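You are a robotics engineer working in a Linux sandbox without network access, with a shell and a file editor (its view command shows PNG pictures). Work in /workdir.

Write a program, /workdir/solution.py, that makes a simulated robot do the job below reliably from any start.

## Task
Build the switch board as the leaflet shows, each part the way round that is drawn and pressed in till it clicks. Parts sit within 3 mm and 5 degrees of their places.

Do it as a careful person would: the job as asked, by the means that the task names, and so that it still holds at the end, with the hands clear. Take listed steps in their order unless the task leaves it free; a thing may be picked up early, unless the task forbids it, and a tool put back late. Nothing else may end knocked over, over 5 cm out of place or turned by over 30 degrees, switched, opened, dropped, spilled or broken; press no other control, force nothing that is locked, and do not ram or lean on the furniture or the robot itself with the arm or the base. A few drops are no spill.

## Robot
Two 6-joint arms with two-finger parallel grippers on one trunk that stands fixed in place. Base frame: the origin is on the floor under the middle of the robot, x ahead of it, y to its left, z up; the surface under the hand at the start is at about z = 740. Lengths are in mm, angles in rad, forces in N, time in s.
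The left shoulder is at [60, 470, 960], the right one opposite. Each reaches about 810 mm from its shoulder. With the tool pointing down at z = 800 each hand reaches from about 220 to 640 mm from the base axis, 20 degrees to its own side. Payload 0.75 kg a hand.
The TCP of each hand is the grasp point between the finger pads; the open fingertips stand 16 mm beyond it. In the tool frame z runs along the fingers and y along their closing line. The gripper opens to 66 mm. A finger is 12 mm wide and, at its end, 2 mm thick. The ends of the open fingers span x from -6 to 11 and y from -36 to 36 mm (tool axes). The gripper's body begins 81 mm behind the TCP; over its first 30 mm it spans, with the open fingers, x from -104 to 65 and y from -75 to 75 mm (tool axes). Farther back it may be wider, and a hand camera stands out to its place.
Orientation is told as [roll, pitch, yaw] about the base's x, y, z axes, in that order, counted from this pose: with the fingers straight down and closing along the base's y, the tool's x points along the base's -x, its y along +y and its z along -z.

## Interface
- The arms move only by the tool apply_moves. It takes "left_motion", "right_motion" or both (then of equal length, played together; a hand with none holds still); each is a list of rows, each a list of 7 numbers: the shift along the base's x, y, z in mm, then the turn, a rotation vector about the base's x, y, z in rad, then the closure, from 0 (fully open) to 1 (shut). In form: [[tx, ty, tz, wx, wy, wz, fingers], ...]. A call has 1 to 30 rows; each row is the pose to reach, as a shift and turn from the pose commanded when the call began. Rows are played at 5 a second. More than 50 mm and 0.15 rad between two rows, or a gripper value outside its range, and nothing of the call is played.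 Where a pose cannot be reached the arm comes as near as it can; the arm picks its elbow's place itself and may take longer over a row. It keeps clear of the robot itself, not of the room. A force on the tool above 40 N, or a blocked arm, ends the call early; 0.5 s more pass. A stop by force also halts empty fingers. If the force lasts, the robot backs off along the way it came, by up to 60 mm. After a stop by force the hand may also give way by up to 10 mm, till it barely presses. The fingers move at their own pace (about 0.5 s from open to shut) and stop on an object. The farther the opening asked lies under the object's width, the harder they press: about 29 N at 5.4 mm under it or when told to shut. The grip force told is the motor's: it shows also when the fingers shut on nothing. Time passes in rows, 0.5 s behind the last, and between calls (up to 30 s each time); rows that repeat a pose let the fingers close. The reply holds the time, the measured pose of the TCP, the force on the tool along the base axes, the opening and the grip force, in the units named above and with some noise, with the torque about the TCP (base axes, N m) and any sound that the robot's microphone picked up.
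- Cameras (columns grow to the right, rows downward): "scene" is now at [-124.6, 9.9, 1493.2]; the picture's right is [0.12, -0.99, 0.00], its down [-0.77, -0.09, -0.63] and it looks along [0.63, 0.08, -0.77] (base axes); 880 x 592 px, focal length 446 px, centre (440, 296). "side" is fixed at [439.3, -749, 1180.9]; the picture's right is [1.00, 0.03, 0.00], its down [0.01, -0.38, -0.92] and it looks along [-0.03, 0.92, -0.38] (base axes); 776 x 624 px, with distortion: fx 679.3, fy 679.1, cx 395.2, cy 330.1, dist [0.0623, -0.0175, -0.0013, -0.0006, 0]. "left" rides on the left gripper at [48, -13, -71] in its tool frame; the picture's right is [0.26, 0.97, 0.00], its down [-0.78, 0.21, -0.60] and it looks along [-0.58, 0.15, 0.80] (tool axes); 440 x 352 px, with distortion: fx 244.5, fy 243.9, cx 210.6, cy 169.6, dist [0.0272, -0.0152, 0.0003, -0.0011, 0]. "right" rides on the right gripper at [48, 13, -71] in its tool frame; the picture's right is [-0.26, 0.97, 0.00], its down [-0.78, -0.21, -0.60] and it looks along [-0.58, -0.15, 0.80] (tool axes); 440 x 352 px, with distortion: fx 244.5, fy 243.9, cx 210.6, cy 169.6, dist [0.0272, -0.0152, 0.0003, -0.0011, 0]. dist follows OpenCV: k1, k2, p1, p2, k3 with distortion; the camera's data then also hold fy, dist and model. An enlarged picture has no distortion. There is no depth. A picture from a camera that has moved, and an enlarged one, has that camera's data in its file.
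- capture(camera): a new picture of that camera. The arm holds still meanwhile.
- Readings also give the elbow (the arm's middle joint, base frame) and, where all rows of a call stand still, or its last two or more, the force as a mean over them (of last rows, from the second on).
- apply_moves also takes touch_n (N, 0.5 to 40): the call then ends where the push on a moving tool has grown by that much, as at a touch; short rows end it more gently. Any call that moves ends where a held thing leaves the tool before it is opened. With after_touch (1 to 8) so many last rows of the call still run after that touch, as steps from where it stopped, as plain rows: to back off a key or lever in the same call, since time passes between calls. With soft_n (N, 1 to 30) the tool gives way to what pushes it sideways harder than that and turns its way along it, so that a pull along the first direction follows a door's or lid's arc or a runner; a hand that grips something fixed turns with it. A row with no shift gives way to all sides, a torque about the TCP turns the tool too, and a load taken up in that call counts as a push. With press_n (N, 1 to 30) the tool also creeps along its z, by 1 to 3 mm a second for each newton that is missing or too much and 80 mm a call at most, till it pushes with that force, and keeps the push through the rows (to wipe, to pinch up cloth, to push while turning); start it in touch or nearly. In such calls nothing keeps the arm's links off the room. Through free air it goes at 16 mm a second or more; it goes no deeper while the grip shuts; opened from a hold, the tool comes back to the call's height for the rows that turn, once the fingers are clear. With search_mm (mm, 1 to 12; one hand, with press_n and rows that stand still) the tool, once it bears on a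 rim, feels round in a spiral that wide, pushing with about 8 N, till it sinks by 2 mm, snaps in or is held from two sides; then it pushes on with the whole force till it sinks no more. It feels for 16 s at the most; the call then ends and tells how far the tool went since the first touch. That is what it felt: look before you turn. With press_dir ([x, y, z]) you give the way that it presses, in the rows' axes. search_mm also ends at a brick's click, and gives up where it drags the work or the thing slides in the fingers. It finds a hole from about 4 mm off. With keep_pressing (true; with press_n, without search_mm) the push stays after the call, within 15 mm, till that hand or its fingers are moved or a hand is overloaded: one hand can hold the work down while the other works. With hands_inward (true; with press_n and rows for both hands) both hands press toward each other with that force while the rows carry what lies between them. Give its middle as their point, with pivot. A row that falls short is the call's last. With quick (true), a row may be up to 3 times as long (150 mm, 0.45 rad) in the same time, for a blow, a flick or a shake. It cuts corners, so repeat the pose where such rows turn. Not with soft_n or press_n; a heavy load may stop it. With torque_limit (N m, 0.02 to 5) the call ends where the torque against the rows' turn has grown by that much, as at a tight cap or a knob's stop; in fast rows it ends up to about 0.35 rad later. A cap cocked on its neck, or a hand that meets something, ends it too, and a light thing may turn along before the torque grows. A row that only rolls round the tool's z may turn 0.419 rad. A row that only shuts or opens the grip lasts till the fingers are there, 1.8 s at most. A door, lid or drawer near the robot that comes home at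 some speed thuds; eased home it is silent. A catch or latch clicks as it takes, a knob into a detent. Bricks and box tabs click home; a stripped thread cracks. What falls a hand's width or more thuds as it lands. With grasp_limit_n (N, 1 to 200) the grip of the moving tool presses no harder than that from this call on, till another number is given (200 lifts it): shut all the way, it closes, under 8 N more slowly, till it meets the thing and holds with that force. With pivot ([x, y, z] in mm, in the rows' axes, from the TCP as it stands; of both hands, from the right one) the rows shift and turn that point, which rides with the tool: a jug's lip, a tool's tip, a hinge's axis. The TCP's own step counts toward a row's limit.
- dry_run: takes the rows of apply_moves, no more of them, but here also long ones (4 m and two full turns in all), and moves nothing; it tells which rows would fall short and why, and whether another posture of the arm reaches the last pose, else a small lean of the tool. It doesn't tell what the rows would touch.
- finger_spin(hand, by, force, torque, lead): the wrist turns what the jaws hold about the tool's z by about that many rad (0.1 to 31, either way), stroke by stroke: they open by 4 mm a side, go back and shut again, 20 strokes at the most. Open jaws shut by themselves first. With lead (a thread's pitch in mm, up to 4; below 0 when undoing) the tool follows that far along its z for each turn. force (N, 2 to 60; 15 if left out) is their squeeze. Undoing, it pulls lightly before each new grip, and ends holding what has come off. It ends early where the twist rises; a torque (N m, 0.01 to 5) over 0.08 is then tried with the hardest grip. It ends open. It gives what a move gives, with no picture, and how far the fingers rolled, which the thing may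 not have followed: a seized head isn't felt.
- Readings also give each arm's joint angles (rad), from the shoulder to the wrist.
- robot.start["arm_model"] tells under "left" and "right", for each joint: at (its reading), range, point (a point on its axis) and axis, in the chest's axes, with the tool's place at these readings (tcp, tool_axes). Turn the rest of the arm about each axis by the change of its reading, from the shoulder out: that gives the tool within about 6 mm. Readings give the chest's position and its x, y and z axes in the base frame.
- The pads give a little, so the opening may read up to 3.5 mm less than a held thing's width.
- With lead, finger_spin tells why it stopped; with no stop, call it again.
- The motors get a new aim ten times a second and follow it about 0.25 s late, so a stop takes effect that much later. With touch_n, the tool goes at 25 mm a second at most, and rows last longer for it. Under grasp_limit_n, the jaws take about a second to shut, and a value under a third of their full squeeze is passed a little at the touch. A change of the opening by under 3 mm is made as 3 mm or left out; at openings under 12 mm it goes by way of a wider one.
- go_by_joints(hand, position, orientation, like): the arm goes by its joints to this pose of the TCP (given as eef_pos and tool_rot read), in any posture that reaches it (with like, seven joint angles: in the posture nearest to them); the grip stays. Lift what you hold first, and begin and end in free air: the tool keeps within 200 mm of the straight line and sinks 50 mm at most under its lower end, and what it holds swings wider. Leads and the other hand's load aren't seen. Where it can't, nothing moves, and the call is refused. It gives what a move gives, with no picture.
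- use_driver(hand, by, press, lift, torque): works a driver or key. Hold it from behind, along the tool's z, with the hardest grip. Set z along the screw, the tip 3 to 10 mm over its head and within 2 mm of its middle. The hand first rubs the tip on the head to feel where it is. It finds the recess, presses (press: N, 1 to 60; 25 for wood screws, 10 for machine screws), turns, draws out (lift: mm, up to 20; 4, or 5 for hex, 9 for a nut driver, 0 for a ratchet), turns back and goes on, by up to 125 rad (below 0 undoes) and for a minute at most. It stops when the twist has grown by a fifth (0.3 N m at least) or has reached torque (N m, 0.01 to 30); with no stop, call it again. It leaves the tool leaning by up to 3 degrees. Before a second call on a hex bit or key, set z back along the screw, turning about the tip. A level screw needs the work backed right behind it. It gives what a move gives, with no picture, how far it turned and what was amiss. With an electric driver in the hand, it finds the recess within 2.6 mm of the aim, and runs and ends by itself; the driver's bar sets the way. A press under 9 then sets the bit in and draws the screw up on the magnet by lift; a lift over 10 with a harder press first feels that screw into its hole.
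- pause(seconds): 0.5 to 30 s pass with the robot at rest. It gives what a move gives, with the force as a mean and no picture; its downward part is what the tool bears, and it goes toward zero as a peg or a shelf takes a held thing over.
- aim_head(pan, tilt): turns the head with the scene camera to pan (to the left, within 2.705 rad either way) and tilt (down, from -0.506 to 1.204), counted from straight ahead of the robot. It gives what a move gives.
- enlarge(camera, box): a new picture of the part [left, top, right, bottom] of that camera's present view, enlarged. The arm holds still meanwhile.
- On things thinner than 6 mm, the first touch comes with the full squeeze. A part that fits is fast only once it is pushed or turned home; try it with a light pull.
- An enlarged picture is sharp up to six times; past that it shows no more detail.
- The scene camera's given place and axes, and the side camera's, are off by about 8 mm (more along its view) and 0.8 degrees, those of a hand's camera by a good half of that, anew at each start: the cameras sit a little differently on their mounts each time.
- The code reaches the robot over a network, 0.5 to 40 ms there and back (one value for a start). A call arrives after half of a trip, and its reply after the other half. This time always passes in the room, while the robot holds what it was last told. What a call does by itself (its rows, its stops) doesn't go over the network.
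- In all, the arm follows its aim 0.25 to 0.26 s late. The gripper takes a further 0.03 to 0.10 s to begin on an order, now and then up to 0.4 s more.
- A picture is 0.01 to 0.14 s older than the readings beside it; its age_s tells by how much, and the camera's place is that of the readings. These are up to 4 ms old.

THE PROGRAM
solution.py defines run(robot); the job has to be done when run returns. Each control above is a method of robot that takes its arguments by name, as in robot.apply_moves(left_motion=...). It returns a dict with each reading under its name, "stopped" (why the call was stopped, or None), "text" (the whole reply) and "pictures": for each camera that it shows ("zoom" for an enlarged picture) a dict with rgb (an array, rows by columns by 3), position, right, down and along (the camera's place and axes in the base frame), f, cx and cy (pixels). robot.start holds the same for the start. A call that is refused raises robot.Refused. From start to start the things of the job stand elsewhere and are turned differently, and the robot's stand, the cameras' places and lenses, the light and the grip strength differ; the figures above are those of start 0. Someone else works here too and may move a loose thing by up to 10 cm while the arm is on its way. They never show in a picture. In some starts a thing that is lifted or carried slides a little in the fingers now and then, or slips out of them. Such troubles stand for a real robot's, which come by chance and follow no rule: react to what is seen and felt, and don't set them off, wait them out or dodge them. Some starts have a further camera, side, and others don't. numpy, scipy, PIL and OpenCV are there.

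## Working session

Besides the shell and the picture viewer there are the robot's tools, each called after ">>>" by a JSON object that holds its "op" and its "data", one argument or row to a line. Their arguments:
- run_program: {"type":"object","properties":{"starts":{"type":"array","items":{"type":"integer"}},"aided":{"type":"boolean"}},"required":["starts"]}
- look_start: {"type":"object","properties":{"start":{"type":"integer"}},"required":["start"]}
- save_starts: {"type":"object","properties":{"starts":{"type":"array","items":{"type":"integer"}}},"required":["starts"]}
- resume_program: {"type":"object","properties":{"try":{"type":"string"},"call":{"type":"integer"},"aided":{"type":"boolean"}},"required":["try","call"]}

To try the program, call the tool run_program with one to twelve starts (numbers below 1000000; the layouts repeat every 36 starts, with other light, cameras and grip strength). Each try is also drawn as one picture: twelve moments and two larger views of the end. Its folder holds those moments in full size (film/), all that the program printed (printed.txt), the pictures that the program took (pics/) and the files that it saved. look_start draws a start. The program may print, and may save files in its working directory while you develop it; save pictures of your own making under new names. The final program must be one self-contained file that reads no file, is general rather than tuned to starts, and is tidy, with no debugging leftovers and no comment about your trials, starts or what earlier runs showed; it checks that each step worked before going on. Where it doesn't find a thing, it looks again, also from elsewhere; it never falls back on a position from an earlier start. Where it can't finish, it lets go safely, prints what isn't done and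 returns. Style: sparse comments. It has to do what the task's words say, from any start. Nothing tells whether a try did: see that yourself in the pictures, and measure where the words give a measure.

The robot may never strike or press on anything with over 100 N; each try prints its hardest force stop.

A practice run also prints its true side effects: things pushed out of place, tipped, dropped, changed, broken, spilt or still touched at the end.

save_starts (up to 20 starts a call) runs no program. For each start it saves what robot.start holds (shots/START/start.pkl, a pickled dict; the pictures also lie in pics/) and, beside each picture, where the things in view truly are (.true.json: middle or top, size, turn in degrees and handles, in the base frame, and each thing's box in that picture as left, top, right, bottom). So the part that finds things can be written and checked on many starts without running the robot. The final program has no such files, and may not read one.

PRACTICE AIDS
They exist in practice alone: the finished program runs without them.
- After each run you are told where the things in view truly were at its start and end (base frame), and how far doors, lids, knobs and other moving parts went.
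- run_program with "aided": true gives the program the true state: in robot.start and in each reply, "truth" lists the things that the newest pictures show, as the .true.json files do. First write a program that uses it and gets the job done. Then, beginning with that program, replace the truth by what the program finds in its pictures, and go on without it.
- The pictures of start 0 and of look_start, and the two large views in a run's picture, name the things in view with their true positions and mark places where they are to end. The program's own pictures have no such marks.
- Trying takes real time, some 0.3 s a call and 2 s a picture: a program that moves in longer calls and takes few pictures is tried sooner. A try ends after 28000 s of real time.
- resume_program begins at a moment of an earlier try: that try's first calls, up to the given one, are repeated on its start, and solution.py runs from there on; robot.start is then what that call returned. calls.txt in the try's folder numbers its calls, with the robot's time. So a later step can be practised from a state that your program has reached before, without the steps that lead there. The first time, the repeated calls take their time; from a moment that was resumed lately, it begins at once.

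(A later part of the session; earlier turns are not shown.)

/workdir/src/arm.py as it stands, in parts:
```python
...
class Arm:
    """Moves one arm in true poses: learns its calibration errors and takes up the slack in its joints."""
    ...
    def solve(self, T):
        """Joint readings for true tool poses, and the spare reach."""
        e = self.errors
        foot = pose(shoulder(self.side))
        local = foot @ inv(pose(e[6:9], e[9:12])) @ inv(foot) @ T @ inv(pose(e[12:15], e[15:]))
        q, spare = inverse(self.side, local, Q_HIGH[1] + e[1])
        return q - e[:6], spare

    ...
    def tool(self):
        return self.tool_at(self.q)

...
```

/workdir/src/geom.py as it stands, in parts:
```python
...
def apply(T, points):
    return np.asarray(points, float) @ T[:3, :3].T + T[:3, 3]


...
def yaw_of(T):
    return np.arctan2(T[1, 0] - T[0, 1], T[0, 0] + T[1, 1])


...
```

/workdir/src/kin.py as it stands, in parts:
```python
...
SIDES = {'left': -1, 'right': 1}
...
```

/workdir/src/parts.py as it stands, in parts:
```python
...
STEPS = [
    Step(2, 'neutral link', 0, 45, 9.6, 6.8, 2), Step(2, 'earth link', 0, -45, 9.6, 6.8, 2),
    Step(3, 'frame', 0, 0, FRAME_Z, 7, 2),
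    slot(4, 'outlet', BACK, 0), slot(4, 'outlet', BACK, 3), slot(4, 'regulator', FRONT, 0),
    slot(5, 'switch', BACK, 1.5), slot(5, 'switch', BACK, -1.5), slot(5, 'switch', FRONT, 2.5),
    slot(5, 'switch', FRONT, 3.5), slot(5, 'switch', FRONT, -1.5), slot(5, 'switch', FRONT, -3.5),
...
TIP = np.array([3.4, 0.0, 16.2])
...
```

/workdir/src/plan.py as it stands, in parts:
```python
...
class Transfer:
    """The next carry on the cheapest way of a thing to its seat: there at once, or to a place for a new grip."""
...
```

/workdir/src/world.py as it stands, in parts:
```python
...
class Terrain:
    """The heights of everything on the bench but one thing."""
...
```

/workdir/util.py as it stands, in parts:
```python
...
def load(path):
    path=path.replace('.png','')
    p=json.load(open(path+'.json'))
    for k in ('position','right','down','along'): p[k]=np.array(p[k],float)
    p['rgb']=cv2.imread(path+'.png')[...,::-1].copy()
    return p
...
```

```bash
cd /workdir && cat src/plan.py src/x4.py src/x6.py src/w0.py
```

```text
from world import *


# ---------------------------------------------------------------- choosing grips

HOVER = 35.0
REGRIP_COST = 1.0


def handles(kind):
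    """Pairs of faces to hold: middle x and y, heading, width, lowest z, room along the faces, cost."""
    across = np.pi / 2
    if kind == 'frame':
        return ([(0, 0, across, 11.4, 2.5, 45, 0)] +
                [(x, y, across, 18.1, -3.7, 8, 1) for x, y in ((74, 67.5), (74, 0), (-74, 0))] +
                [(x, y, 0, 13.9, -3.7, 8, 1.2) for x in (-ROW, ROW) for y in (-95, 95)])
    if kind == 'cover':
        return ([(0, y, across, 43.9, -3.5, 0, 0.3) for y in (-16, 16)] +
                [(77.5, y, across, 19, -3.5, 12, 0.5 + y / 200) for y in (0, 67.5)] +
                [(-77.5, y, across, 19, -3.5, 0, 0.6) for y in (-15, 15)] +
                [(x, y, 0, 15.3, -3.5, 0, 0.8 if min(x, y) > 0 else 1.1) for x in (-ROW, ROW) for y in (-98.3, 98.3)])
    if kind == 'knob':
        return [(0, 0, 0, 29, 3.5, 0, 0)]
    length, width = (SHAPES[kind].high - SHAPES[kind].low)[:2]
    z = 8.5 if 'link' in kind else 10.5 if kind == 'fuse carrier' else 21
    diagonal = np.hypot(length, width)
    return ([(0, 0, 0, width, z, max(length / 2 - 9, 0), 0.3 * (width > length + 5)),
             (0, 0, across, length, z, max(width / 2 - 9, 0), 0.3 * (length > width + 5))] +
            [(0, 0, s * np.arctan2(length, width), diagonal, z, None, 2.5 + 1.5 * (diagonal > 56)) for s in (-1, 1)])


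class Grip:
    """A pose of the tool in a part's axes."""

    def __init__(self, tool, width, cost, by_corners):
        self.tool, self.width, self.cost = tool, width, cost
        self.opening, self.squeeze = min(width + 10, 66), 9 if by_corners else 200
        self.fingers, self.hand = apply(tool, finger_points(self.opening)), apply(tool, HAND_POINTS)


@functools.cache
def grips(kind):
    shape, found = SHAPES[kind], []
    for x, y, heading, width, z, room, cost in handles(kind):
        tilts = np.radians([0, 15, 30, 40, 48, 55] + [135] * (room is not None and shape.radius < 60))
        for tilt, turn, slide in itertools.product({*tilts, *-tilts}, (0, np.pi), {0, room or 0, -(room or 0)}):
            if slide * tilt <= 0:
                ahead = slide + (6 * np.sin(tilt) * abs(np.sin(tilt)) if room is None or kind == 'knob' else 0)
                height = z + (5 * abs(np.sin(tilt)) if abs(tilt) < 2 else 2)
                tip = apply(flat(x, y, height, heading + turn), ahead * X)
                price = cost + 0.3 * abs(slide) / max(room or 0, 13) + 0.25 * tilt ** 2 + 0.15 * tilt
                found.append(Grip(hand(tip, heading + turn, tilt), width, price, room is None))
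    return [grip for grip in found if shape.distance(grip.fingers).min() > 1 and shape.distance(grip.hand).min() > 6]


def strain(arm, tools):
    """How awkward each tool pose is for an arm; infinite where it, or the way down to it, is out of reach."""
    q, spare = arm.solve(np.array([tools, raised(tools, HOVER)]))
    spare = spare.min(0)
    margin = np.minimum(q - Q_LOW, Q_HIGH - q)[..., 3:].min((0, -1))
    margin = np.minimum(margin, np.minimum(q[..., 4] - 0.25, 2.8 - q[..., 2]).min(0))
    cost = 4 * np.exp(-np.maximum(spare, 0) / 9) + np.exp(-np.maximum(margin, 0) / 0.12) + 0.06 * q[0, ..., 3] ** 2
    return np.where((spare > 3) & (margin > 0.05) & (np.abs(q[0] - q[1]).max(-1) < 0.5), cost, np.inf)


def crowding(terrain, fingers, body):
    """How near the fingers and the hand come to other things; infinite where they would touch."""
    free = (terrain.clearance(fingers, 0) > 0.5) & (terrain.clearance(body, 4) > 5)
    near = np.clip(-terrain.clearance(fingers, 4) / 4, 0, 1) + np.clip(1 - terrain.clearance(body, 12) / 14, 0, 1.5)
    return np.where(free, 0.7 * near, np.inf)


def hold_costs(arms, terrain, poses, options):
    """Cost of holding a part at each pose with each arm and grip."""
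    poses = np.array(poses)
    costs = np.stack([strain(arm, poses[:, None] @ np.array([grip.tool for grip in options])) for arm in arms], 1)
    for k, grip in enumerate(options):
        rows = np.flatnonzero(np.isfinite(costs[..., k]).any(1))
        turns, shifts = np.float32(poses[rows, :3, :3].transpose(0, 2, 1)), np.float32(poses[rows, None, :3, 3])
        points = (np.float32(p) @ turns + shifts for p in (grip.fingers, grip.hand))
        costs[rows, :, k] += crowding(terrain, *points)[:, None] + grip.cost / 2
    return costs.reshape(len(poses), -1)


class Transfer:
    """The next carry on the cheapest way of a thing to its seat: there at once, or to a place for a new grip."""

    def __init__(self, arms, terrain, thing, seat, release, regrip=True):
        options, turns = grips(thing.kind), symmetries(thing.kind)
        leans = [np.eye(4)] + [pose(turn=(x, -0.045, 0)) for x in (-0.045, 0, 0.045) if not thing.large]
        goals = [seat @ lean @ turn for lean in leans for turn in turns]
        starts = [thing.T @ turn for turn in turns]
        taking = hold_costs(arms, terrain, starts, options)
        leaving = hold_costs(arms, terrain, raised(goals, release), options)
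        leaving[len(turns):] += 1.5
        final = len(goals)
        if regrip and (taking.min(0) + leaving.min(0)).min() > leaving.min() + REGRIP_COST + 0.4:
            places = terrain.free_places(thing, SIDES_UP[:1] if tilt_of(thing.T) < 0.6 else SIDES_UP[:5])
            if places:
                holding, onward = hold_costs(arms, terrain, places, options), leaving.min(0)
                for _ in range(3):
                    staging = holding + (holding + onward).min(1, keepdims=True) + REGRIP_COST
                    onward = np.minimum(onward, staging.min(0))
                goals, leaving = goals + places, np.vstack([leaving, staging])
        total = taking.min(0) + leaving.min(0)
        best = total.argmin()
        self.thing, self.cost, self.terrain = thing, total[best], terrain
        self.arm, self.grip = arms[best // len(options)], options[best % len(options)]
        self.start, self.goal = starts[taking[:, best].argmin()], goals[leaving[:, best].argmin()]
        self.final = leaving[:, best].argmin() < final
from w0 import *
def sounds(a): return [l for l in a.reply['text'].split('\n') if not l.startswith(('left','right','chest','head','time'))]
def put(a,th,world,H,S,entry,deep,board):
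    H0=H; TAG[0]='put'
    transit(a,up(S,entry+20)@inv(H)); th.T=a.tool@H
    a.locate(pairs(world,[th]),[(th.shape,a.tool@H)])
    H,v=inhand(a,th,world,H,H0)
    a.move(up(S,entry+6)@inv(H),step=6); a.settle(up(S,entry+5)@inv(H),H[:3,3])
    H,v=inhand(a,th,world,H,H0)
    f=Fit([v],placed(inv(S),pairs(board)),S,(1.5,1.5,1.5,.005,.005,.005),[(th.shape,a.tool@H)]); print(' board',round(f.score,2),deg(twist(inv(S)@f.T))); S=f.T
    for h in np.arange(entry+2,deep-.1,-3):
        a.move(up(S,h)@inv(H),free=h>entry); print('  down',h,deg(twist(inv(S)@a.tool@H)),a.force,sounds(a))
    H,v=inhand(a,th,world,H,H0); th.T=a.tool@H
    a.grip(a.opening+10,grasp_limit_n=200); print(sounds(a)); a.move(up(a.tool,25),step=8)
    v=a.look(); mask(v,fingers(a.tool,a.opening),2); refit(v,th,world,(2,2,6,.05,.05,.03),18); print(' rests',deg(twist(inv(S)@th.T))); return S
def press(a,th,world,S,P,tilt,top=25):
    TAG[0]='press'; P=apply(th.T,P); d=P-shoulder(a.side); T=hand(P+5*np.sin(tilt)*Z,np.arctan2(d[1],d[0]),tilt)
    a.move(up(T,20),opening=0); a.move(up(T,5),step=6); a.settle(up(T,3),within=1); a.move(T)
    for F in range(3,top,3):
        goal=T.copy(); goal[2,3]+=apply(a.tool,TIP)[2]-apply(T,TIP)[2]-1
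        a.follow([a.solve(goal,a.q)[0]],force=(0,0,-F),free=False); print('  press',F,deg(gap(a.tool,T,TIP)),a.force,sounds(a))
        if sounds(a): break
    a.follow([a.q]); a.move(up(a.tool,25),step=8,opening=50)
    v=a.look(); mask(v,fingers(a.tool,a.opening),2); refit(v,th,world,(2,2,6,.05,.05,.03),18); print(' pressed',deg(twist(inv(S)@th.T)))

R=np.radians
def turned(a,th,G):
    if th.kind=='knob':
        d=th.T[:3,3]-shoulder(a.side); th.T=flat(*th.T[:3,3],np.arctan2(d[1],d[0]))
    else: th.T=max((th.T,th.T@flat(0,0,0,np.pi)),key=lambda T:a.solve(T@G)[1])
def build(robot,world):
    a=begin(robot,world,'left'); box,frame=world[17],world[18]
    print('PART frame'); H=pick(a,frame,world,hand((0,0,3),R(90),R(-7)),12)
    S=put(a,frame,world,H,box.T@flat(0,0,55.7),7,-3,[box]); press(a,frame,world,S,(0,0,11.7),R(15))
    for k,x,y,z,G,tilt,w,entry,deep,P in ((4,-45,0,-17.8,hand((0,0,22.5),0,0),0,44,17.8,7,(-9,0,28.3)),
        (11,45,-56.25,-17.8,hand((0,0,24),0,R(35)),30,22,17.8,7,(0,0,28.5)),
        (12,45,-78.75,-17.8,hand((1,-2,23),R(-64),R(45)),35,48,17.8,10,(0,0,29.6)),
        (16,45,-56.25,2.7,hand((0,0,14),0,R(35)),30,14,8,1,(0,0,18.7)),
        (15,-45,0,10.5,hand((0,0,8),0,R(45)),10,29,10,0,(0,0,13.5))):
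        th=world[k]; print('PART',th.kind); turned(a,th,G); S=frame.T@flat(x,y,z,R(-60) if k==15 else 0)
        try:
            H=pick(a,th,world,G,w); S=put(a,th,world,H,S,entry,deep,[box,frame]+[t for t in world if t is not th and t.T[2,3]>770 and t is not frame]); press(a,th,world,S,P,R(tilt))
        except Setback as e: print(e); a.move(up(a.tool,30))
        robot.enlarge(camera='side',box=[420,260,620,420])
def droop(robot,world):
    for side,k,Gs in (('left',18,((hand((0,-50,4),R(90),R(45)),12),(hand((0,-25,4),R(90),R(45)),12))),
                      ('right',19,((hand((0,0,-4),R(90),R(15)),44),(hand((0,-45,-2),R(90),R(45)),44),(hand((0,-83.4,-3),0,R(30)),45)))):
        a=begin(robot,world,side); th=world[k]
        for G,w in Gs:
            print('TEST',th.kind,G[:3,3]); home=th.T
            H=H0=pick(a,th,world,G,w,lift=25); TAG[0]='hold'
            for i in range(3):
                H,v=inhand(a,th,world,H,H0)
                if i<2: a.read(robot.pause(seconds=6))
            T=home@inv(H); a.move(up(T,8)); a.move(T); a.settle(T,within=.8); th.T=a.tool@H; a.grip(min(66,a.opening+14)); a.move(up(a.tool,60),step=10)
        a.move(up(a.tool,100)); robot.start.update({k:v for k,v in a.reply.items() if k!='pictures'})
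        for s in SIDES: robot.start['pictures'][s]=robot.capture(camera=s)['pictures'][s]
def run(robot):
    world=[Th(*w) for w in W0]
    try: (build if abs(robot.start['pictures']['scene']['f']-446)<1 else droop)(robot,world)
    except Exception: print(traceback.format_exc())
    pickle.dump(LOG,open('log.pkl','wb')); print(' '*1500)
from w0 import *
def run(robot):
    A={s:Arm(robot,s) for s in SIDES}; home={s:[A[s].solve(hand((280,-600*SIDES[s],1030),0,0))[0]] for s in SIDES}
    for s in SIDES: A[s].follow(home[s])
    robot.aim_head(pan=0,tilt=0.9); v=View(robot.capture(camera='scene')['pictures']['scene']); tiles=[]
    for x in (380,630):
        for y in (-540,-180,180,540):
            P=np.array([x,y,750.]); c=v.project(P); w=235*v.f/apply(inv(v.T),P)[2]; h=np.array([w,w*592/880]); c=np.clip(c,h,v.size-h)
            tiles.append(robot.enlarge(camera='scene',box=[*map(float,c-h),*map(float,c+h)])['pictures']['zoom'])
    try:
      for s,a in A.items():
        k=-SIDES[s]
        for P,az,t in (((380,180*k,900),0,0),((420,30*k,870),-1.0*k,.4),((480,150*k,860),2.9*k,-.5)):
            T=hand(P,az,t); a.follow([a.solve(T)[0]]); a.look()
        for d in ((0,0,-6),(1,1,-4),(-1,-1,-4),(0,0,-4),(0,0,6),(0,0,-4)): T=pose(d)@T; a.move(T)
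        if s=='left': a.follow(home[s])
    except Setback as e: print(e)
    pickle.dump(dict(tiles=tiles,log=LOG,start=robot.start),open('log.pkl','wb'))
from arm import *
import pickle,traceback
np.set_printoptions(precision=1,suppress=True,linewidth=200)
W0=[('neutral link', [388.7047, 19.8301, 740.0, 0.0, 0.0, -0.0351]), ('earth link', [412.3951, 94.7487, 740.0, 0.0, 0.0, 0.1373]), ('outlet', [436.1251, 563.4462, 740.0, -0.0, -0.0, -2.3438]), ('outlet', [348.6093, -67.1193, 740.0, 0.0, 0.0, 2.3094]), ('regulator', [351.6217, 432.564, 740.0, -0.0, -0.0, -2.8461]), ('switch', [506.6979, 570.1704, 740.0, -0.0, -0.0, -2.5126]), ('switch', [344.1955, 190.6173, 740.0, 0.0, 0.0, 2.2531]), ('switch', [342.6027, 3.558, 740.0, 0.0, 0.0, -1.365]), ('switch', [448.4077, -12.848, 740.0, 0.0, 0.0, -0.3136]), ('switch', [381.1963, -231.8359, 740.0, -0.0, -0.0, -2.4101]), ('switch', [371.7612, -181.7112, 740.0, 0.0, 0.0, -0.04]), ('fuse base', [362.743, 83.273, 740.0, 0.0, 0.0, -1.5156]), ('neon', [419.8189, 221.2906, 740.0, 0.0, 0.0, 1.3792]), ('bell push', [454.3283, -89.2485, 740.0, -0.0, -0.0, -2.4063]), ('aerial outlet', [429.7891, 427.2664, 740.0, 0.0, 0.0, 0.9764]), ('knob', [435.5725, -151.2505, 740.0, 0.0, 0.0, 0.0]), ('fuse carrier', [355.9287, 302.4065, 740.0, 0.0, 0.0, 1.2361]), ('box', [554.5162, 139.9142, 740.0, 0.0, 0.0, 0.0004]), ('frame', [588.9123, 385.3288, 756.8097, -0.0232, -0.026, -1.6469]), ('cover', [580.1062, -144.7209, 760.3706, 0.0, 0.0, 0.0004])]
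class Th:
    def __init__(s,n,t): s.kind=n; s.shape=SHAPES[n]; s.T=pose(t[:3],t[3:])
I4=np.eye(4)
def deg(g): return np.r_[g[:3],np.degrees(g[3:])]
def pairs(ths,but=()): return [(t.shape,t.T) for t in ths if t not in but]
def hand(tip,az,tilt): return flat(*tip,az)@pose(turn=-tilt*Y)@DOWN@pose(-TIP)
def up(T,d): return pose(d*Z)@T
def transit(a,T):
    z=apply(a.tool,TIP)[2]; p=a.line(a.tool,up(a.tool,870-z)) if z<860 else []
    H=up(T,max(0,870-apply(T,TIP)[2])); q=a.solve(T)[0]
    a.follow(p+[a.solve(H,q)[0],q])
def begin(robot,world,side):
    A={s:Arm(robot,s) for s in SIDES}
    for s in SIDES:
        if s!=side: A[s].follow([A[s].solve(hand((300,-560*SIDES[s],1000),0,0))[0]])
    a=A[side]; k=-SIDES[side]
    a.follow([a.solve(hand((400,180*k,900),0,0))[0]],opening=66); print('cal',a.calibrate_camera()); a.locate(pairs(world))
    for P,az,t in (((420,100*k,880),-1.2*k,.3),((520,200*k,880),.2*k,.5),((380,280*k,860),.6*k,0)):
        a.follow([a.solve(hand(P,az,t))[0]]); a.locate(pairs(world))
    return a
def refit(v,th,world,sig=(3,3,.7,.01,.01,.1),reach=12):
    f=search(v,[(th.shape,I4)],th.T,sig,reach,pairs(world,[th])); print(' fit',th.kind,round(f.score,2),deg(twist(inv(th.T)@f.T))); th.T=f.T; return f
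def pick(a,th,world,G,width,force=200,lift=35):
    TAG[0]='pick'; a.closure=1-min(66,width+16)/66
    transit(a,up(th.T@G,35)); v=a.locate(pairs(world)); refit(v,th,world)
    a.move(up(th.T@G,8),step=8); a.move(th.T@G); a.settle(th.T@G,within=.7); print(' at grip',deg(gap(th.T@G,a.tool,TIP)),'q',np.degrees(a.q))
    a.grip(0,grasp_limit_n=force); H=inv(a.tool)@th.T; print(' opening',a.opening,a.reply[a.side+'_grip_force'])
    a.move(up(a.tool,lift),step=8); return H
def inhand(a,th,world,H,H0):
    v=a.look(); mask(v,fingers(a.tool,a.opening),2)
    f=search(v,[(th.shape,I4)],a.tool@H,(3,3,3,.15,.15,.15),25,pairs(world,[th])+fingers(a.tool,a.opening)); H=inv(a.tool)@f.T
    print('  inhand t',a.reply['time_s'],'open',a.opening,round(f.score,2),deg(twist(inv(H0)@H))); return H,v
```

```bash
cd /workdir && cat src/survey.py; cat mkworld.py bundle.py util.py sv1.py
```

```text
from arm import *


# ---------------------------------------------------------------- the bench seen from the head

FAR_LEFT, EXTENT = np.array([900.0, 840.0]), np.array([720.0, 1680.0])
FINE, COARSE = 0.6, 4
GLOSSY = [PAINTS.index(paint) for paint in ('red', 'brass', 'grey', 'steel')]


def grow(image, radius):
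    disc_kernel = cv2.getStructuringElement(cv2.MORPH_ELLIPSE, (2 * radius + 1,) * 2)
    return cv2.dilate(np.uint8(image) if image.dtype == bool else image, disc_kernel)


def tone(rgb):
    """Log brightness and two colour axes."""
    level = rgb.mean(-1) + 25
    return np.stack([np.log(level), (rgb[..., 0] - rgb[..., 2]) / level / 1.41,
                     (2 * rgb[..., 1] - rgb[..., 0] - rgb[..., 2]) / level / 2.45], -1)


def likeness(seen, expected, shade=0.3, tint=0.045):
    spread = tint + 0.3 * np.maximum(norm(expected[..., 1:]) - 0.12, 0)
    miss = seen - expected
    return np.exp(-0.5 * ((miss[..., 0] / shade) ** 2 + (norm(miss[..., 1:]) / spread) ** 2) ** 2 / 4)


def stitch(tiles):
    """Joins pictures from one place into that of a camera that looks straight down."""
    eye = tiles[0].T[:3, 3]
    size = (EXTENT[::-1] / FINE).round().astype(int)
    cy, cx = (FAR_LEFT - eye[:2]) / FINE
    picture = dict(f=(eye[2] - BENCH_Z) / FINE, cx=cx, cy=cy, right=-Y, down=-X, along=-Z, position=eye)
    total = np.zeros((size[1], size[0], 4), np.float32)
    for tile in tiles:
        corners = np.array([(0, 0), (1, 0), (1, 1), (0, 1)]) * tile.size
        rays = tile.rays(corners)
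        there = np.array([cx, cy]) - 0.5 + picture['f'] * rays[:, 1::-1] / rays[:, 2:]
        weight = np.outer(*(np.clip(np.minimum(np.arange(n), np.arange(n)[::-1]), 0, 30) for n in tile.size[::-1]))
        layers = np.dstack([tile.rgb, np.ones_like(weight)]).astype(np.float32) * weight[..., None].astype(np.float32)
        total += cv2.warpPerspective(layers, cv2.getPerspectiveTransform(np.float32(corners), np.float32(there)), size)
    return dict(picture, rgb=total[..., :3] / np.maximum(total[..., 3:], 1e-3))


class Overview(View):
    """The whole bench in one picture."""

    def __init__(self, tiles, correction):
        super().__init__(stitch(tiles), blur=0.3)
        self.T = correction @ self.told
        small = cv2.resize(self.rgb, None, fx=1 / COARSE, fy=1 / COARSE, interpolation=cv2.INTER_AREA)
        seen = tone(small)
        middle = small[len(small) // 3:, small.shape[1] // 3:-small.shape[1] // 3].reshape(-1, 3)
        middle = middle[middle.any(1)]
        green = tone(middle)[:, 2]
        usual = local = np.median(middle[green > np.percentile(green, 70)], axis=0)
        for shade in (0.5, 0.3, 0.3, 0.25):
            weight = likeness(seen, tone(np.minimum(local, 255)), shade) ** 2
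            level, weight = (cv2.GaussianBlur(x, (0, 0), 20) + 0.002 for x in (small[..., 0] / usual[0] * weight, weight))
            local = usual * (level / weight)[..., None]
        self.bare = likeness(seen, tone(np.minimum(local, 255)), 0.6) > 0.4
        wide = cv2.morphologyEx(np.uint8(self.bare), cv2.MORPH_OPEN, np.ones((9, 9)))
        self.bench = cv2.fillConvexPoly(wide, cv2.convexHull(cv2.findNonZero(wide)), 1) > 0
        for _ in range(3):
            weight = (self.bench * likeness(seen, tone(np.minimum(local, 255)), 0.25) ** 2)[..., None]
            blurred = cv2.GaussianBlur(np.dstack([small * weight, weight]), (0, 0), 16)
            local = (blurred[..., :3] + 0.002 * usual) / (blurred[..., 3:] + 0.002)
        self.bare = self.bench & (likeness(seen, tone(local), 0.6) > 0.4)
        self.light = local / COLOURS[0]
        self.like = np.array([self.resembles(seen, k, COLOURS[k] * self.light, (0.65, 1)) for k in range(len(PAINTS))])
        self.small = small

    @staticmethod
    def resembles(seen, paint, lit, shades=(1,)):
        """Likeness to a paint, which may be in shade or in glare."""
        glare = np.where(np.isin(paint, GLOSSY), 0.8, 0.15)[..., None]
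        variants = [lit * shade for shade in shades] + [lit + share * glare * (245 - lit) for share in (0.5, 1)]
        trust = [1] * len(shades) + [0.8, 0.6]
        return np.max([w * likeness(seen, tone(np.float32(np.minimum(v, 250))), tint=0.06) for w, v in zip(trust, variants)], 0)

    def ground(self, pixels, z):
        rays = self.rays(np.atleast_2d(pixels))
        return self.T[:3, 3] + rays * ((z - self.T[2, 3]) / rays[:, 2:])

    def covered(self, things, margin):
        """The coarse pixels that these things cover."""
        cover = np.zeros(self.bare.shape, np.uint8)
        for shape, T in things:
            for solid in shape.solids:
                outline = cv2.convexHull(np.int32(16 * ((self.project(apply(T, solid)) + 0.5) / COARSE - 0.5)))
                cv2.fillConvexPoly(cover, outline, 1, shift=4)
        return grow(cover, margin) > 0

    def unexplained(self, things):
        """The coarse pixels that do not show these things."""
        v, u = np.nonzero(self.covered(things, 1))
        paint = cast(things, self.T[:3, 3], self.rays((np.c_[u, v] + 0.5) * COARSE - 0.5))[1]
        explained = np.float32(self.covered([(s, T) for s, T in things if s.radius < 60 and T[2, 3] < BATTEN_Z], 1))
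        explained[v, u] += (paint == 0) | (self.like[paint, v, u] > 0.2)
        return cv2.blur(np.minimum(explained, 1), (5, 5)) < 0.6

    def guesses(self, shape, stances, where, count):
        """The poses, among the stances shifted over the marked pixels, whose colours match best."""
        step = max(1, int(shape.radius / 40))
        spots = np.argwhere(where[::step, ::step])[:, ::-1] * step
        cells = (spots // (40 + 40 * step)) @ (1, 100)
        line = np.arange(-1.3 * shape.radius, 1.3 * shape.radius, max(2.4, shape.radius / 14)) / (FINE * COARSE)
        offsets = np.stack(np.meshgrid(line, line), -1).reshape(-1, 2).round().astype(int)
        best, choice = np.zeros(len(spots)), np.zeros(len(spots), int)

        def standing(stance, spot):
            middle = apply(stance, shape.middle)
            return pose(self.ground((spot + 0.5) * COARSE - 0.5, middle[2])[0] - middle) @ stance

        for cell in np.unique(cells):
            members = np.flatnonzero(cells == cell)
            centre = spots[members].mean(0)
            rays = self.rays((centre + offsets + 0.5) * COARSE - 0.5)
            index = np.clip(offsets[:, None] + spots[members], 0, self.size // COARSE - 1) @ (1, where.shape[1])
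            scores = []
            for stance in stances:
                paint = cast([(shape, standing(stance, centre))], self.T[:3, 3], rays)[1]
                used = grow((paint > 0).reshape(len(line), -1), 1).ravel() > 0
                share = np.float32(np.unique(paint[used])[:, None] == paint[used])
                area = share.sum(1)
                match = share @ self.like.take(paint[used, None] * where.size + index[used]) / area[:, None]
                scores.append(np.exp(np.average(np.log(match + 0.1), 0, area / np.sqrt(area + 30))))
            best[members], choice[members] = np.max(scores, 0), np.argmax(scores, 0)
        while count and len(best) and best.max() > 0.25:
            k, count = best.argmax(), count - 1
            yield standing(stances[choice[k]], spots[k])
            best[norm(spots - spots[k]) * FINE * COARSE < 0.6 * shape.radius] = 0

    def colour_match(self, shape, T, others):
        """How well each paint of a thing shows where it should, from 0 to 1."""
        corners = self.project(apply(T, shape.corners))
        step = max(2, int(shape.radius / 30))
        u, v = np.meshgrid(*(np.arange(int(a), int(b), step) for a, b in zip(corners.min(0), corners.max(0))))
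        pixels = np.c_[u.ravel(), v.ravel()]
        pixels = pixels[self.shows(pixels)]
        _, paint, normal, owner = cast([(shape, T)] + others, self.T[:3, 3], self.rays(pixels))
        (u, v), paint, normal = pixels[owner == 0].T, paint[owner == 0], normal[owner == 0]
        lit = shaded(paint, normal) * self.light[v // COARSE, u // COARSE]
        weight = np.bincount(paint)[paint] ** -0.7
        return weight @ self.resembles(tone(self.rgb[v, u]), paint, lit) / (weight.sum() + 1e-9)

    def examine(self, kind, T, sigma, others, start=None):
        """The part as it best fits near a pose, with the quality of that fit."""
        thing = Thing(kind, T)
        reaches, spacing = ((20, 12, 6, 3, 2), 8) if thing.large else ((8, 4, 2), 3)
        fit = Fit([self], [(thing.shape, np.eye(4))], T, sigma, others, start, reaches, spacing)
        thing.T, thing.quality = fit.T, fit.score * self.colour_match(thing.shape, fit.T, others) * min(1, fit.count / 50)
        return thing

    def identify(self, kinds, T, sigma, others):
        """Examines a rough pose of the first kind, then the look-alikes of what is found there."""
        thing = self.examine(kinds[0], T, sigma, others)
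        if thing.quality < 0.4 and not thing.large:
            pivot = pose(apply(T, thing.shape.middle))
            starts = [pivot @ flat(0, 0, 0, a) @ inv(pivot) @ T for a in (-0.6, -0.3, 0.3, 0.6)]
            thing = best_of([thing] + [self.examine(kinds[0], T, sigma, others, start) for start in starts])
            thing = self.examine(kinds[0], T, sigma, others, thing.T)
        if thing.quality < 0.14:
            return [thing]
        return [self.examine(kind, T @ turn, sigma, others, thing.T @ turn) for kind in kinds for turn in look_alikes(kind)]

    def detect(self, kinds, stances, sigma, where, others, settle):
        """Finds as many parts of each kind as the list names."""
        streams = {kind: self.guesses(SHAPES[kind], stances[kind], where, 30) for kind in dict.fromkeys(kinds)}
        sites, chosen = [], []

        def site_at(point, quality):
            return next((s for s in sites if best_of(s).quality > quality and best_of(s).distance(point) < 4), None)

        for patience, (kind, stream) in itertools.product(range(5), streams.items()):
            lacking = kinds.count(kind) - sum(t.kind == kind and t.quality > 0.3 - 0.03 * patience for t in chosen)
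            family = [kind] + [k for k in streams if k != kind and any({k, kind} <= f for f in FAMILIES)]
            fresh = (T for T in stream if not site_at(apply(T, SHAPES[kind].middle), 0.42))
            for T in itertools.islice(fresh, lacking and lacking + 2):
                found = self.identify(family, settle(SHAPES[kind], T), sigma, others)
                if best_of(found).quality > 0.14:
                    site = site_at(best_of(found).middle, 0)
                    site.extend(found) if site else sites.append(found)
            options = [[best_of([t for t in site if t.kind == k] + [Thing(k, None)]) for site in sites] for k in kinds]
            pairs = linear_sum_assignment([[t.quality ** 2 for t in row] for row in options], maximize=True)
            chosen = [options[i][k] for i, k in zip(*pairs) if options[i][k].quality > 0.14]
        return chosen


def best_of(things):
    return max(things, key=lambda thing: thing.quality)
from sv1 import *
from plan import *
for s in map(int,sys.argv[1:]):
    t0=time.time(); w=World(); w.survey(tiles(s)); print(s,w.missing(),w.things[0].T[:2,3],round(time.time()-t0),flush=True)
    B=np.array([min((x.T[:2,3] for x in w.things),key=lambda p:norm(p-t['centre'][:2]))-t['centre'][:2] for t in truth(s)]); w.offset=np.median(B,0)
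    pickle.dump(w,open(f'tmp/w{s}.pkl','wb'))
import sys; sys.path.insert(0,'src')
from util import load,truth,montage
from track import *
from scipy.optimize import least_squares
import pickle
np.set_printoptions(precision=2,suppress=True,linewidth=200)
def draw(view,things,others=(),scale=1,col=(255,0,255),img=None):
    im=cv2.resize(view.rgb.astype(np.uint8),None,fx=scale,fy=scale,interpolation=cv2.INTER_CUBIC) if img is None else img
    o=Outline(view,things,others,spacing=5/scale)
    for p in o.pixels: cv2.circle(im,tuple((((p+.5)*scale-.5)*16).round().astype(int)),10,col,-1,cv2.LINE_AA,4)
    return im
def bundle(views,objs,P,free,rounds=(8,5,3,2,2),sig=None):
    """views: list of (View, fn(P)->cam correction); objs: list of (fn(P)->solids, fn(P)->pose)"""
    P0=dict(P)
    for reach in rounds:
        shapes=[(Shape(*f(P)),g(P)) for f,g in objs]; obs=[]
        for vi,(v,c) in enumerate(views):
            v.T=v.told@c(P)
            for k,(s,T) in enumerate(shapes):
                if not v.shows(v.project(apply(T,s.corners))).any(): continue
                o=Outline(v,[(s,T)],shapes[:k]+shapes[k+1:],spacing=8)
                if len(o.points)<5: continue
                off,w=o.find(reach*max(1,v.f/2500)); w=w*np.exp(-.5*(off/(reach*.7*max(1,v.f/2500)))**2); j=w.argmax(1); i=np.arange(len(j)); off=off[i,j]; w=w[i,j]
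                L=apply(inv(T),o.points); a,b=s.edges[:,0],s.edges[:,1]
                t=np.clip(((L[:,None]-a)*(b-a)).sum(-1)/((b-a)**2).sum(-1),0,1); e=norm(a+t[...,None]*(b-a)-L[:,None]).argmin(1); t=t[i,e]
                ia=norm(a[e][:,None]-s.corners).argmin(1); ib=norm(b[e][:,None]-s.corners).argmin(1)
                obs.append((vi,k,ia,ib,t[:,None],o.pixels+off[:,None]*o.across,o.across,np.sqrt(w)*min(1,2500/v.f)))
        def res(x):
            Q=dict(P); Q.update(zip(free,x)); C=[apply(g(Q),np.vstack([c for _,c in f(Q)])) for f,g in objs]
            for v,c in views: v.T=v.told@c(Q)
            r=[((views[vi][0].project(C[k][ia]*(1-t)+C[k][ib]*t)-px)*n).sum(1)*w for vi,k,ia,ib,t,px,n,w in obs]
            return np.concatenate(r+[np.array([(Q[k]-P0[k])/(sig or {}).get(k,3) for k in free])])
        x=np.array([P[k] for k in free],float)
        for it in range(3):
            r=res(x); J=np.array([(res(x+1e-4*e)-r)/1e-4 for e in np.eye(len(x))]).T if it==0 else J
            W=1/(1+(r/(reach*.3))**2); W[-len(x):]=1; x=x-np.linalg.solve((J.T*W)@J,(J.T*W)@r)
        P.update(zip(free,x)); print(reach,len(r),np.median(np.abs(res(x))))
    return [(Shape(*f(P)),g(P)) for f,g in objs]
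import json,numpy as np,cv2,glob,pickle
def load(path):
    path=path.replace('.png','')
    p=json.load(open(path+'.json'))
    for k in ('position','right','down','along'): p[k]=np.array(p[k],float)
    p['rgb']=cv2.imread(path+'.png')[...,::-1].copy()
    return p
def back(p,u,v,z):
    d=p['along']+p['right']*(u-p['cx'])/p['f']+p['down']*(v-p['cy'])/p.get('fy',p['f'])
    return p['position']+d*(z-p['position'][2])/d[2]
def proj(p,P):
    d=np.array(P,float)-p['position']; w=d@p['along']
    return np.stack([p['cx']+p['f']*(d@p['right'])/w,p['cy']+p.get('fy',p['f'])*(d@p['down'])/w],-1)
def truth(s):
    things={}
    for f in glob.glob(f'/workdir/shots/{s%36}/pics/*.true.json'):
        for t in json.load(open(f))['things']:
            things[(t['name'],tuple(t['centre']))]=t
    return list(things.values())
def montage(ims,cols,out,size=None):
    ims=[cv2.resize(i,size,interpolation=cv2.INTER_AREA) if size else i for i in ims]
    while len(ims)%cols: ims.append(np.zeros_like(ims[0]))
    cv2.imwrite(out,np.vstack([np.hstack(ims[i:i+cols]) for i in range(0,len(ims),cols)])[...,::-1])
def scatter(x,y,title,size=(330,240),c=None):
    im=np.full((size[1],size[0],3),255,np.uint8); x=np.array(x,float);y=np.array(y,float)
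    for i,(a,b) in enumerate(zip((x-x.min())/(np.ptp(x)+1e-9),(y-y.min())/(np.ptp(y)+1e-9))): cv2.circle(im,(int(10+a*(size[0]-20)),int(size[1]-10-b*(size[1]-40))),2,(0,0,255) if c is None or c[i] else (255,0,0),-1)
    cv2.putText(im,f'{title} x {x.min():.2f}..{x.max():.2f} y {y.min():.1f}..{y.max():.1f}',(3,14),0,.42,(0,0,0),1,cv2.LINE_AA); im[:,-1]=0; im[-1]=0
    return im
from bundle import *
from survey import *
import time
ims=[]
def tiles(s): return [View(p) for p in pickle.load(open(f'runs/012_start{s}/log.pkl','rb'))['tiles']] if 0<s<13 else [View(load(f'runs/005_start{s}/pics/{k:03d}_zoom.png')) for k in range(4,12)]
if __name__=='__main__':
  for s in (1,3,6,10,13,30):
    t0=time.time(); o=Overview(tiles(s),np.eye(4)); t1=time.time(); found=[]
    for kind,z,n,sig in (('box',740,24,(10,10,10,.02,.02,.2)),('cover',760,24,(10,10,10,.02,.02,.2)),('frame',758,48,(10,10,10,.05,.05,.2))):
        sh=SHAPES[kind]; r=[]
        for T,sc in o.guesses(sh,[flat(0,0,z,k*2*np.pi/n) for k in range(n)],cv2.blur(np.float32(~o.bench),(30,30))>.4,2):
            f=Fit([o],[(sh,np.eye(4))],T,sig,found,reaches=(20,12,6,3,2),spacing=8); r.append(f); print(s,kind,round(sc,2),round(f.score,2),round(o.colour_match(sh,f.T,found),2),f.T[:3,3],np.degrees(rotvec(f.T@flat(0,0,0,-yaw_of(f.T)))),np.degrees(yaw_of(f.T)).round(1))
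        found.append((sh,max(r,key=lambda f:f.score).T))
    print(t1-t0,time.time()-t1)
    im=cv2.resize(o.rgb,None,fx=.25,fy=.25,interpolation=cv2.INTER_AREA).astype(np.uint8); im[o.bench]=(255,200,255); ims.append(im)
  montage(ims,2,'tmp/m.png')
```

View /workdir/start0/pics/000_scene.png

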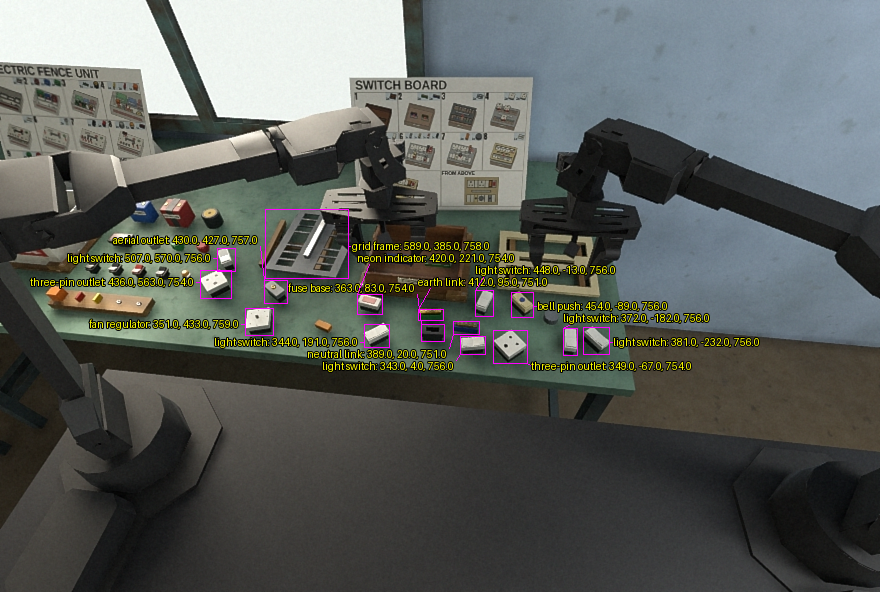

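```bash
cd /workdir && cat > pl1.py <<'EOF'
from bundle import *
from plan import *
import time
def mkarm(side,w):
    a=Arm.__new__(Arm); a.side=side; a.errors=np.zeros(18); a.errors[6:8]=w.offset; return a
def describe(t):
    g=t.grip; T=t.goal@g.tool; q,sp=t.arm.solve(T); q0,sp0=t.arm.solve(t.start@g.tool)
    tilt=np.degrees(np.arccos(-g.tool[2,2]))*np.sign(-g.tool[2,0]+1e-9)
    return f"{t.arm.side[0]} cost {t.cost:.2f} w {g.width:.0f} tilt {tilt:.0f} tip {apply(g.tool,TIP).round()} spare {sp0:.0f},{sp:.0f} {'FINAL' if t.final else 'stage '+str(t.goal[:2,3].round())}"
for s in map(int,sys.argv[1:]):
    w=pickle.load(open(f'tmp/w{s}.pkl','rb')); arms=[mkarm(k,w) for k in SIDES]; box=w.things[0]
    print('==',s,box.T[:2,3]-w.offset,np.degrees(yaw_of(box.T))); t0=time.time(); n=0
    for st in STEPS:
        seat=box.T@st.place
        th=min((t for t in w.loose if t.kind==st.kind),key=lambda t:Transfer(arms,Terrain(w,t),t,seat,st.release,False).cost)
        for k in range(4):
            t=Transfer(arms,Terrain(w,th),th,seat,st.release); n+=1
            print(f'{st.kind:13}',describe(t)); th.T=t.goal
            if t.final or not np.isfinite(t.cost): break
        th.T=seat; w.fitted.append(th)
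    print('carries',n,time.time()-t0)
EOF
export OMP_NUM_THREADS=1 OPENBLAS_NUM_THREADS=1; timeout 550 python3 pl1.py 0 10
```

```text
== 0 [554.29 140.65] 0.3003421749022171Traceback (most recent call last):
  File "/workdir/pl1.py", line 15, in <module>
    th=min((t for t in w.loose if t.kind==st.kind),key=lambda t:Transfer(arms,Terrain(w,t),t,seat,st.release,False).cost)
  File "/workdir/pl1.py", line 15, in <lambda>
    th=min((t for t in w.loose if t.kind==st.kind),key=lambda t:Transfer(arms,Terrain(w,t),t,seat,st.release,False).cost)
                                                                ~~~~~~~~^^^^^^^^^^^^^^^^^^^^^^^^^^^^^^^^^^^^^^^^^^^
  File "/workdir/src/plan.py", line 89, in __init__
    options, turns = grips(thing.kind), symmetries(thing.kind)
                     ~~~~~^^^^^^^^^^^^
  File "/workdir/src/plan.py", line 45, in grips
    tilts = np.radians([0, 15, 30, 40, 48, 55] + [135] * (room is not None and shape.radius < 60))
                                                 ~~~~~~^~~~~~~~~~~~~~~~~~~~~~~~~~~~~~~~~~~~~~~~~~
TypeError: can't multiply sequence by non-int of type 'numpy.bool'
```

```bash
cd /workdir && sed -i 's/tilts = np.radians(\[0, 15, 30, 40, 48, 55\] + \[135\] \* (room is not None and shape.radius < 60))/tilts = np.radians([0, 15, 30, 40, 48, 55] + ([135] if room is not None and shape.radius < 60 else []))/' src/plan.py; export OMP_NUM_THREADS=1 OPENBLAS_NUM_THREADS=1; timeout 550 python3 pl1.py 0 10
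```

```text
== 0 [554.29 140.65] 0.3003421749022171
neutral link  l cost 0.00 w 14 tilt -15 tip [ 0.  0. 10.] spare 86,57 FINAL
earth link    l cost 0.36 w 14 tilt -30 tip [ 0.  0. 11.] spare 164,36 FINAL
frame         l cost 0.89 w 11 tilt 0 tip [ 0. 45.  2.] spare 20,34 FINAL
outlet        l cost 0.02 w 44 tilt -30 tip [ 0.  0. 24.] spare 114,61 FINAL
outlet        r cost 1.03 w 44 tilt -15 tip [ 0.  0. 22.] spare 88,52 stage [400.  24.]
outlet        l cost 0.02 w 44 tilt -15 tip [ 0.  0. 22.] spare 89,56 FINAL
regulator     l cost -0.01 w 44 tilt -15 tip [ 0.  0. 22.] spare 252,91 FINAL
switch        l cost 0.07 w 22 tilt -30 tip [ 0.  0. 24.] spare 67,81 FINAL
switch        l cost 0.13 w 22 tilt -30 tip [ 0.  0. 24.] spare 38,40 FINAL
switch        l cost -0.01 w 22 tilt -15 tip [ 0.  0. 22.] spare 142,126 FINAL
switch        l cost 0.01 w 22 tilt 0 tip [ 0.  0. 21.] spare 53,85 FINAL
switch        r cost 0.98 w 22 tilt -15 tip [ 0.  0. 22.] spare 131,64 stage [328.  48.]
switch        l cost -0.01 w 22 tilt -15 tip [ 0.  0. 22.] spare 90,69 FINAL
switch        r cost 1.09 w 44 tilt -48 tip [ 0.  2. 25.] spare 137,15 FINAL
fuse base     l cost 0.35 w 22 tilt -40 tip [ 0.  0. 24.] spare 209,45 FINAL
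neon          l cost 0.24 w 22 tilt -40 tip [ 0.  0. 24.] spare 80,29 FINAL
aerial outlet l cost 0.01 w 22 tilt -15 tip [ 0.  0. 22.] spare 197,53 FINAL
bell push     l cost 0.77 w 44 tilt -40 tip [ 0.  0. 24.] spare 48,125 FINAL
fuse carrier  l cost 0.11 w 14 tilt -40 tip [ 0.  0. 14.] spare 198,46 FINAL
knob          r cost 0.99 w 29 tilt -15 tip [-0.  0.  5.] spare 75,77 stage [350.   0.]
knob          l cost -0.01 w 29 tilt -15 tip [ 0. -0.  5.] spare 74,90 FINAL
cover         r cost 1.13 w 19 tilt -48 tip [78. 68.  0.] spare 130,31 FINAL
carries 22 6.792892932891846
== 10 [604.3  39.1] -0.27729255994422514
neutral link  r cost 3.29 w 14 tilt -30 tip [ 0.  0. 11.] spare 47,48 stage [392.  52.]
neutral link  l cost 2.21 w 50 tilt 30 tip [ 0.  0. 11.] spare 132,12 FINAL
earth link    l cost inf w 50 tilt 0 tip [0. 0. 8.] spare -81,-125 FINAL
frame         l cost 2.13 w 11 tilt 0 tip [0. 0. 2.] spare 77,62 stage [590. 394.]
frame         l cost 1.12 w 18 tilt -40 tip [-74.   0.  -0.] spare 120,46 FINAL
outlet        l cost 4.57 w 44 tilt 30 tip [-13.   0.  24.] spare 26,113 stage [372. 112.]
outlet        l cost 2.65 w 44 tilt 55 tip [-13.   0.  25.] spare 71,4 FINAL
outlet        r cost 1.36 w 44 tilt -15 tip [ 0.  0. 22.] spare 126,59 stage [452. -92.]
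outlet        l cost 0.35 w 44 tilt -48 tip [ 0.  0. 25.] spare 43,36 FINAL
regulator     l cost 0.35 w 44 tilt -48 tip [ 0.  0. 25.] spare 270,28 FINAL
switch        l cost 0.85 w 22 tilt -48 tip [13.  0. 25.] spare 236,23 FINAL
switch        l cost inf w 22 tilt 0 tip [ 0.  0. 21.] spare -252,-151 FINAL
switch        l cost 0.40 w 44 tilt -30 tip [ 0.  0. 24.] spare 77,36 FINAL
switch        l cost 0.40 w 44 tilt -30 tip [ 0.  0. 24.] spare 73,46 FINAL
switch        r cost 0.96 w 22 tilt -48 tip [-13.   0.  25.] spare 320,20 FINAL
switch        l cost 1.56 w 44 tilt 15 tip [ 0.  0. 22.] spare 67,50 stage [444.  18.]
switch        r cost 0.17 w 22 tilt -40 tip [ 0.  0. 24.] spare 58,39 FINAL
fuse base     r cost 6.62 w 49 tilt 55 tip [ 2.  4. 25.] spare 21,4 FINAL
neon          l cost 3.92 w 22 tilt -15 tip [ 0.  0. 22.] spare 130,70 stage [390.   0.]
neon          r cost 2.93 w 22 tilt 55 tip [-13.   0.  25.] spare 70,4 FINAL
aerial outlet r cost 0.29 w 22 tilt -48 tip [ 0.  0. 25.] spare 138,31 FINAL
bell push     r cost 1.07 w 22 tilt -15 tip [ 0.  0. 22.] spare 174,68 stage [392. -60.]
bell push     l cost 0.08 w 22 tilt -30 tip [ 0.  0. 24.] spare 71,47 FINAL
fuse carrier  l cost inf w 14 tilt 0 tip [ 0.  0. 10.] spare 208,-165 FINAL
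knob          r cost 0.46 w 29 tilt -40 tip [ 2. -0.  7.] spare 90,21 FINAL
cover         r cost 0.96 w 19 tilt -40 tip [78. 68. -0.] spare 101,45 FINAL
carries 26 9.857468843460083
```

```bash
cd /workdir && export OMP_NUM_THREADS=1 OPENBLAS_NUM_THREADS=1; (python3 pl1.py 1 2 3 4 5 6 7 > tmp/a.txt 2>&1 & python3 pl1.py 8 9 11 12 13 30 > tmp/b.txt 2>&1; wait); cat tmp/a.txt tmp/b.txt | grep -E "==|carries|cost (inf|[2-9]|1\.[5-9])|Error"
```

```text
== 1 [504.3  140.29] 0.23237833320331555
carries 19 4.923403024673462
== 2 [554.07 -11.01] -0.3346230388643853
neutral link  r cost 2.17 w 14 tilt -15 tip [ 0.  0. 10.] spare 150,86 stage [354.   2.]
earth link    l cost 1.52 w 14 tilt -15 tip [ 0.  0. 10.] spare 191,95 stage [354.   2.]
carries 23 6.119100570678711
== 3 [504.14 -11.25] -0.563409931672922
carries 23 6.428613901138306
== 4 [553.88 -10.51] -0.12178339044866092
neutral link  r cost 2.09 w 14 tilt -15 tip [ 0.  0. 10.] spare 177,73 stage [324. -52.]
earth link    l cost 1.53 w 14 tilt -15 tip [ 0.  0. 10.] spare 126,49 stage [324. -52.]
outlet        r cost 1.64 w 44 tilt -48 tip [-13.   0.  25.] spare 285,10 FINAL
carries 23 5.789314031600952
== 5 [503.72  39.14] -0.39949704289068844
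neutral link  l cost 1.72 w 50 tilt -15 tip [ 0.  0. 10.] spare 133,55 FINAL
carries 21 5.2371556758880615
== 6 [554.5   90.86] 0.33475336746675544
neon          l cost 1.69 w 22 tilt -48 tip [13.  0. 25.] spare 325,10 FINAL
carries 19 3.015634536743164
== 7 [ 504.38 -259.04] 0.1611614755468812
frame         r cost 1.73 w 14 tilt -15 tip [-53. -95.  -2.] spare 26,250 FINAL
carries 21 5.991735458374023
== 8 [554.78 190.52] 0.4219103981959622
cover         r cost 1.86 w 19 tilt -15 tip [78.  0. -2.] spare 53,95 stage [420. -42.]
carries 21 6.656059741973877
== 9 [504.26 141.87] 0.8817201451275111
carries 22 5.458000421524048
== 11 [504.4  139.86] 0.14398543496142044
carries 20 3.9186830520629883
== 12 [554.71  42.64] 0.9653392337727214
neutral link  r cost 2.16 w 50 tilt -30 tip [ 0.  0. 11.] spare 23,42 stage [322.  28.]
earth link    l cost 3.28 w 14 tilt 40 tip [ -0. -16.  12.] spare 151,4 FINAL
switch        l cost 1.78 w 22 tilt 55 tip [-13.   0.  25.] spare 49,10 FINAL
fuse base     r cost 1.89 w 22 tilt 48 tip [-13.   0.  25.] spare 146,11 FINAL
fuse carrier  l cost 2.56 w 14 tilt -30 tip [ 0.  0. 13.] spare 128,51 stage [ 350. -120.]
carries 24 10.1344473361969
== 13 [603.87  40.29] 0.10303065221228669
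neutral link  r cost 3.14 w 14 tilt -15 tip [ 0.  0. 10.] spare 215,62 stage [ 374. -100.]
neutral link  l cost 2.14 w 50 tilt 30 tip [ 0.  0. 11.] spare 39,13 FINAL
earth link    l cost inf w 50 tilt 0 tip [0. 0. 8.] spare 90,-124 FINAL
outlet        l cost 3.09 w 44 tilt 55 tip [-13.   0.  25.] spare 249,4 FINAL
switch        l cost inf w 22 tilt 0 tip [ 0.  0. 21.] spare -182,-150 FINAL
fuse base     r cost 6.87 w 49 tilt 55 tip [-2. -4. 25.] spare 194,3 FINAL
neon          l cost 3.98 w 22 tilt -15 tip [ 0.  0. 22.] spare 120,62 stage [392.   0.]
neon          r cost 2.98 w 22 tilt 55 tip [-13.   0.  25.] spare 77,3 FINAL
fuse carrier  l cost inf w 14 tilt 0 tip [ 0.  0. 10.] spare 258,-164 FINAL
carries 23 10.134854793548584
== 30 [604.45  91.55] 0.8221049244633699
earth link    l cost 4.24 w 50 tilt -30 tip [ 0.  0. 11.] spare 74,150 stage [392. 524.]
earth link    l cost 2.82 w 52 tilt -40 tip [-2.  1. 12.] spare 113,26 FINAL
switch        r cost 1.75 w 22 tilt 48 tip [-13.   0.  25.] spare 20,15 FINAL
fuse base     r cost 5.64 w 22 tilt -30 tip [ 0.  0. 24.] spare 41,56 stage [382.  80.]
fuse base     l cost 4.53 w 49 tilt 55 tip [ 2. -4. 25.] spare 80,7 FINAL
neon          l cost 7.54 w 49 tilt 55 tip [ 2. -4. 25.] spare 55,1 FINAL
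fuse carrier  l cost 5.32 w 34 tilt 55 tip [ 2. -4. 15.] spare 122,5 FINAL
carries 26 11.56328010559082
```

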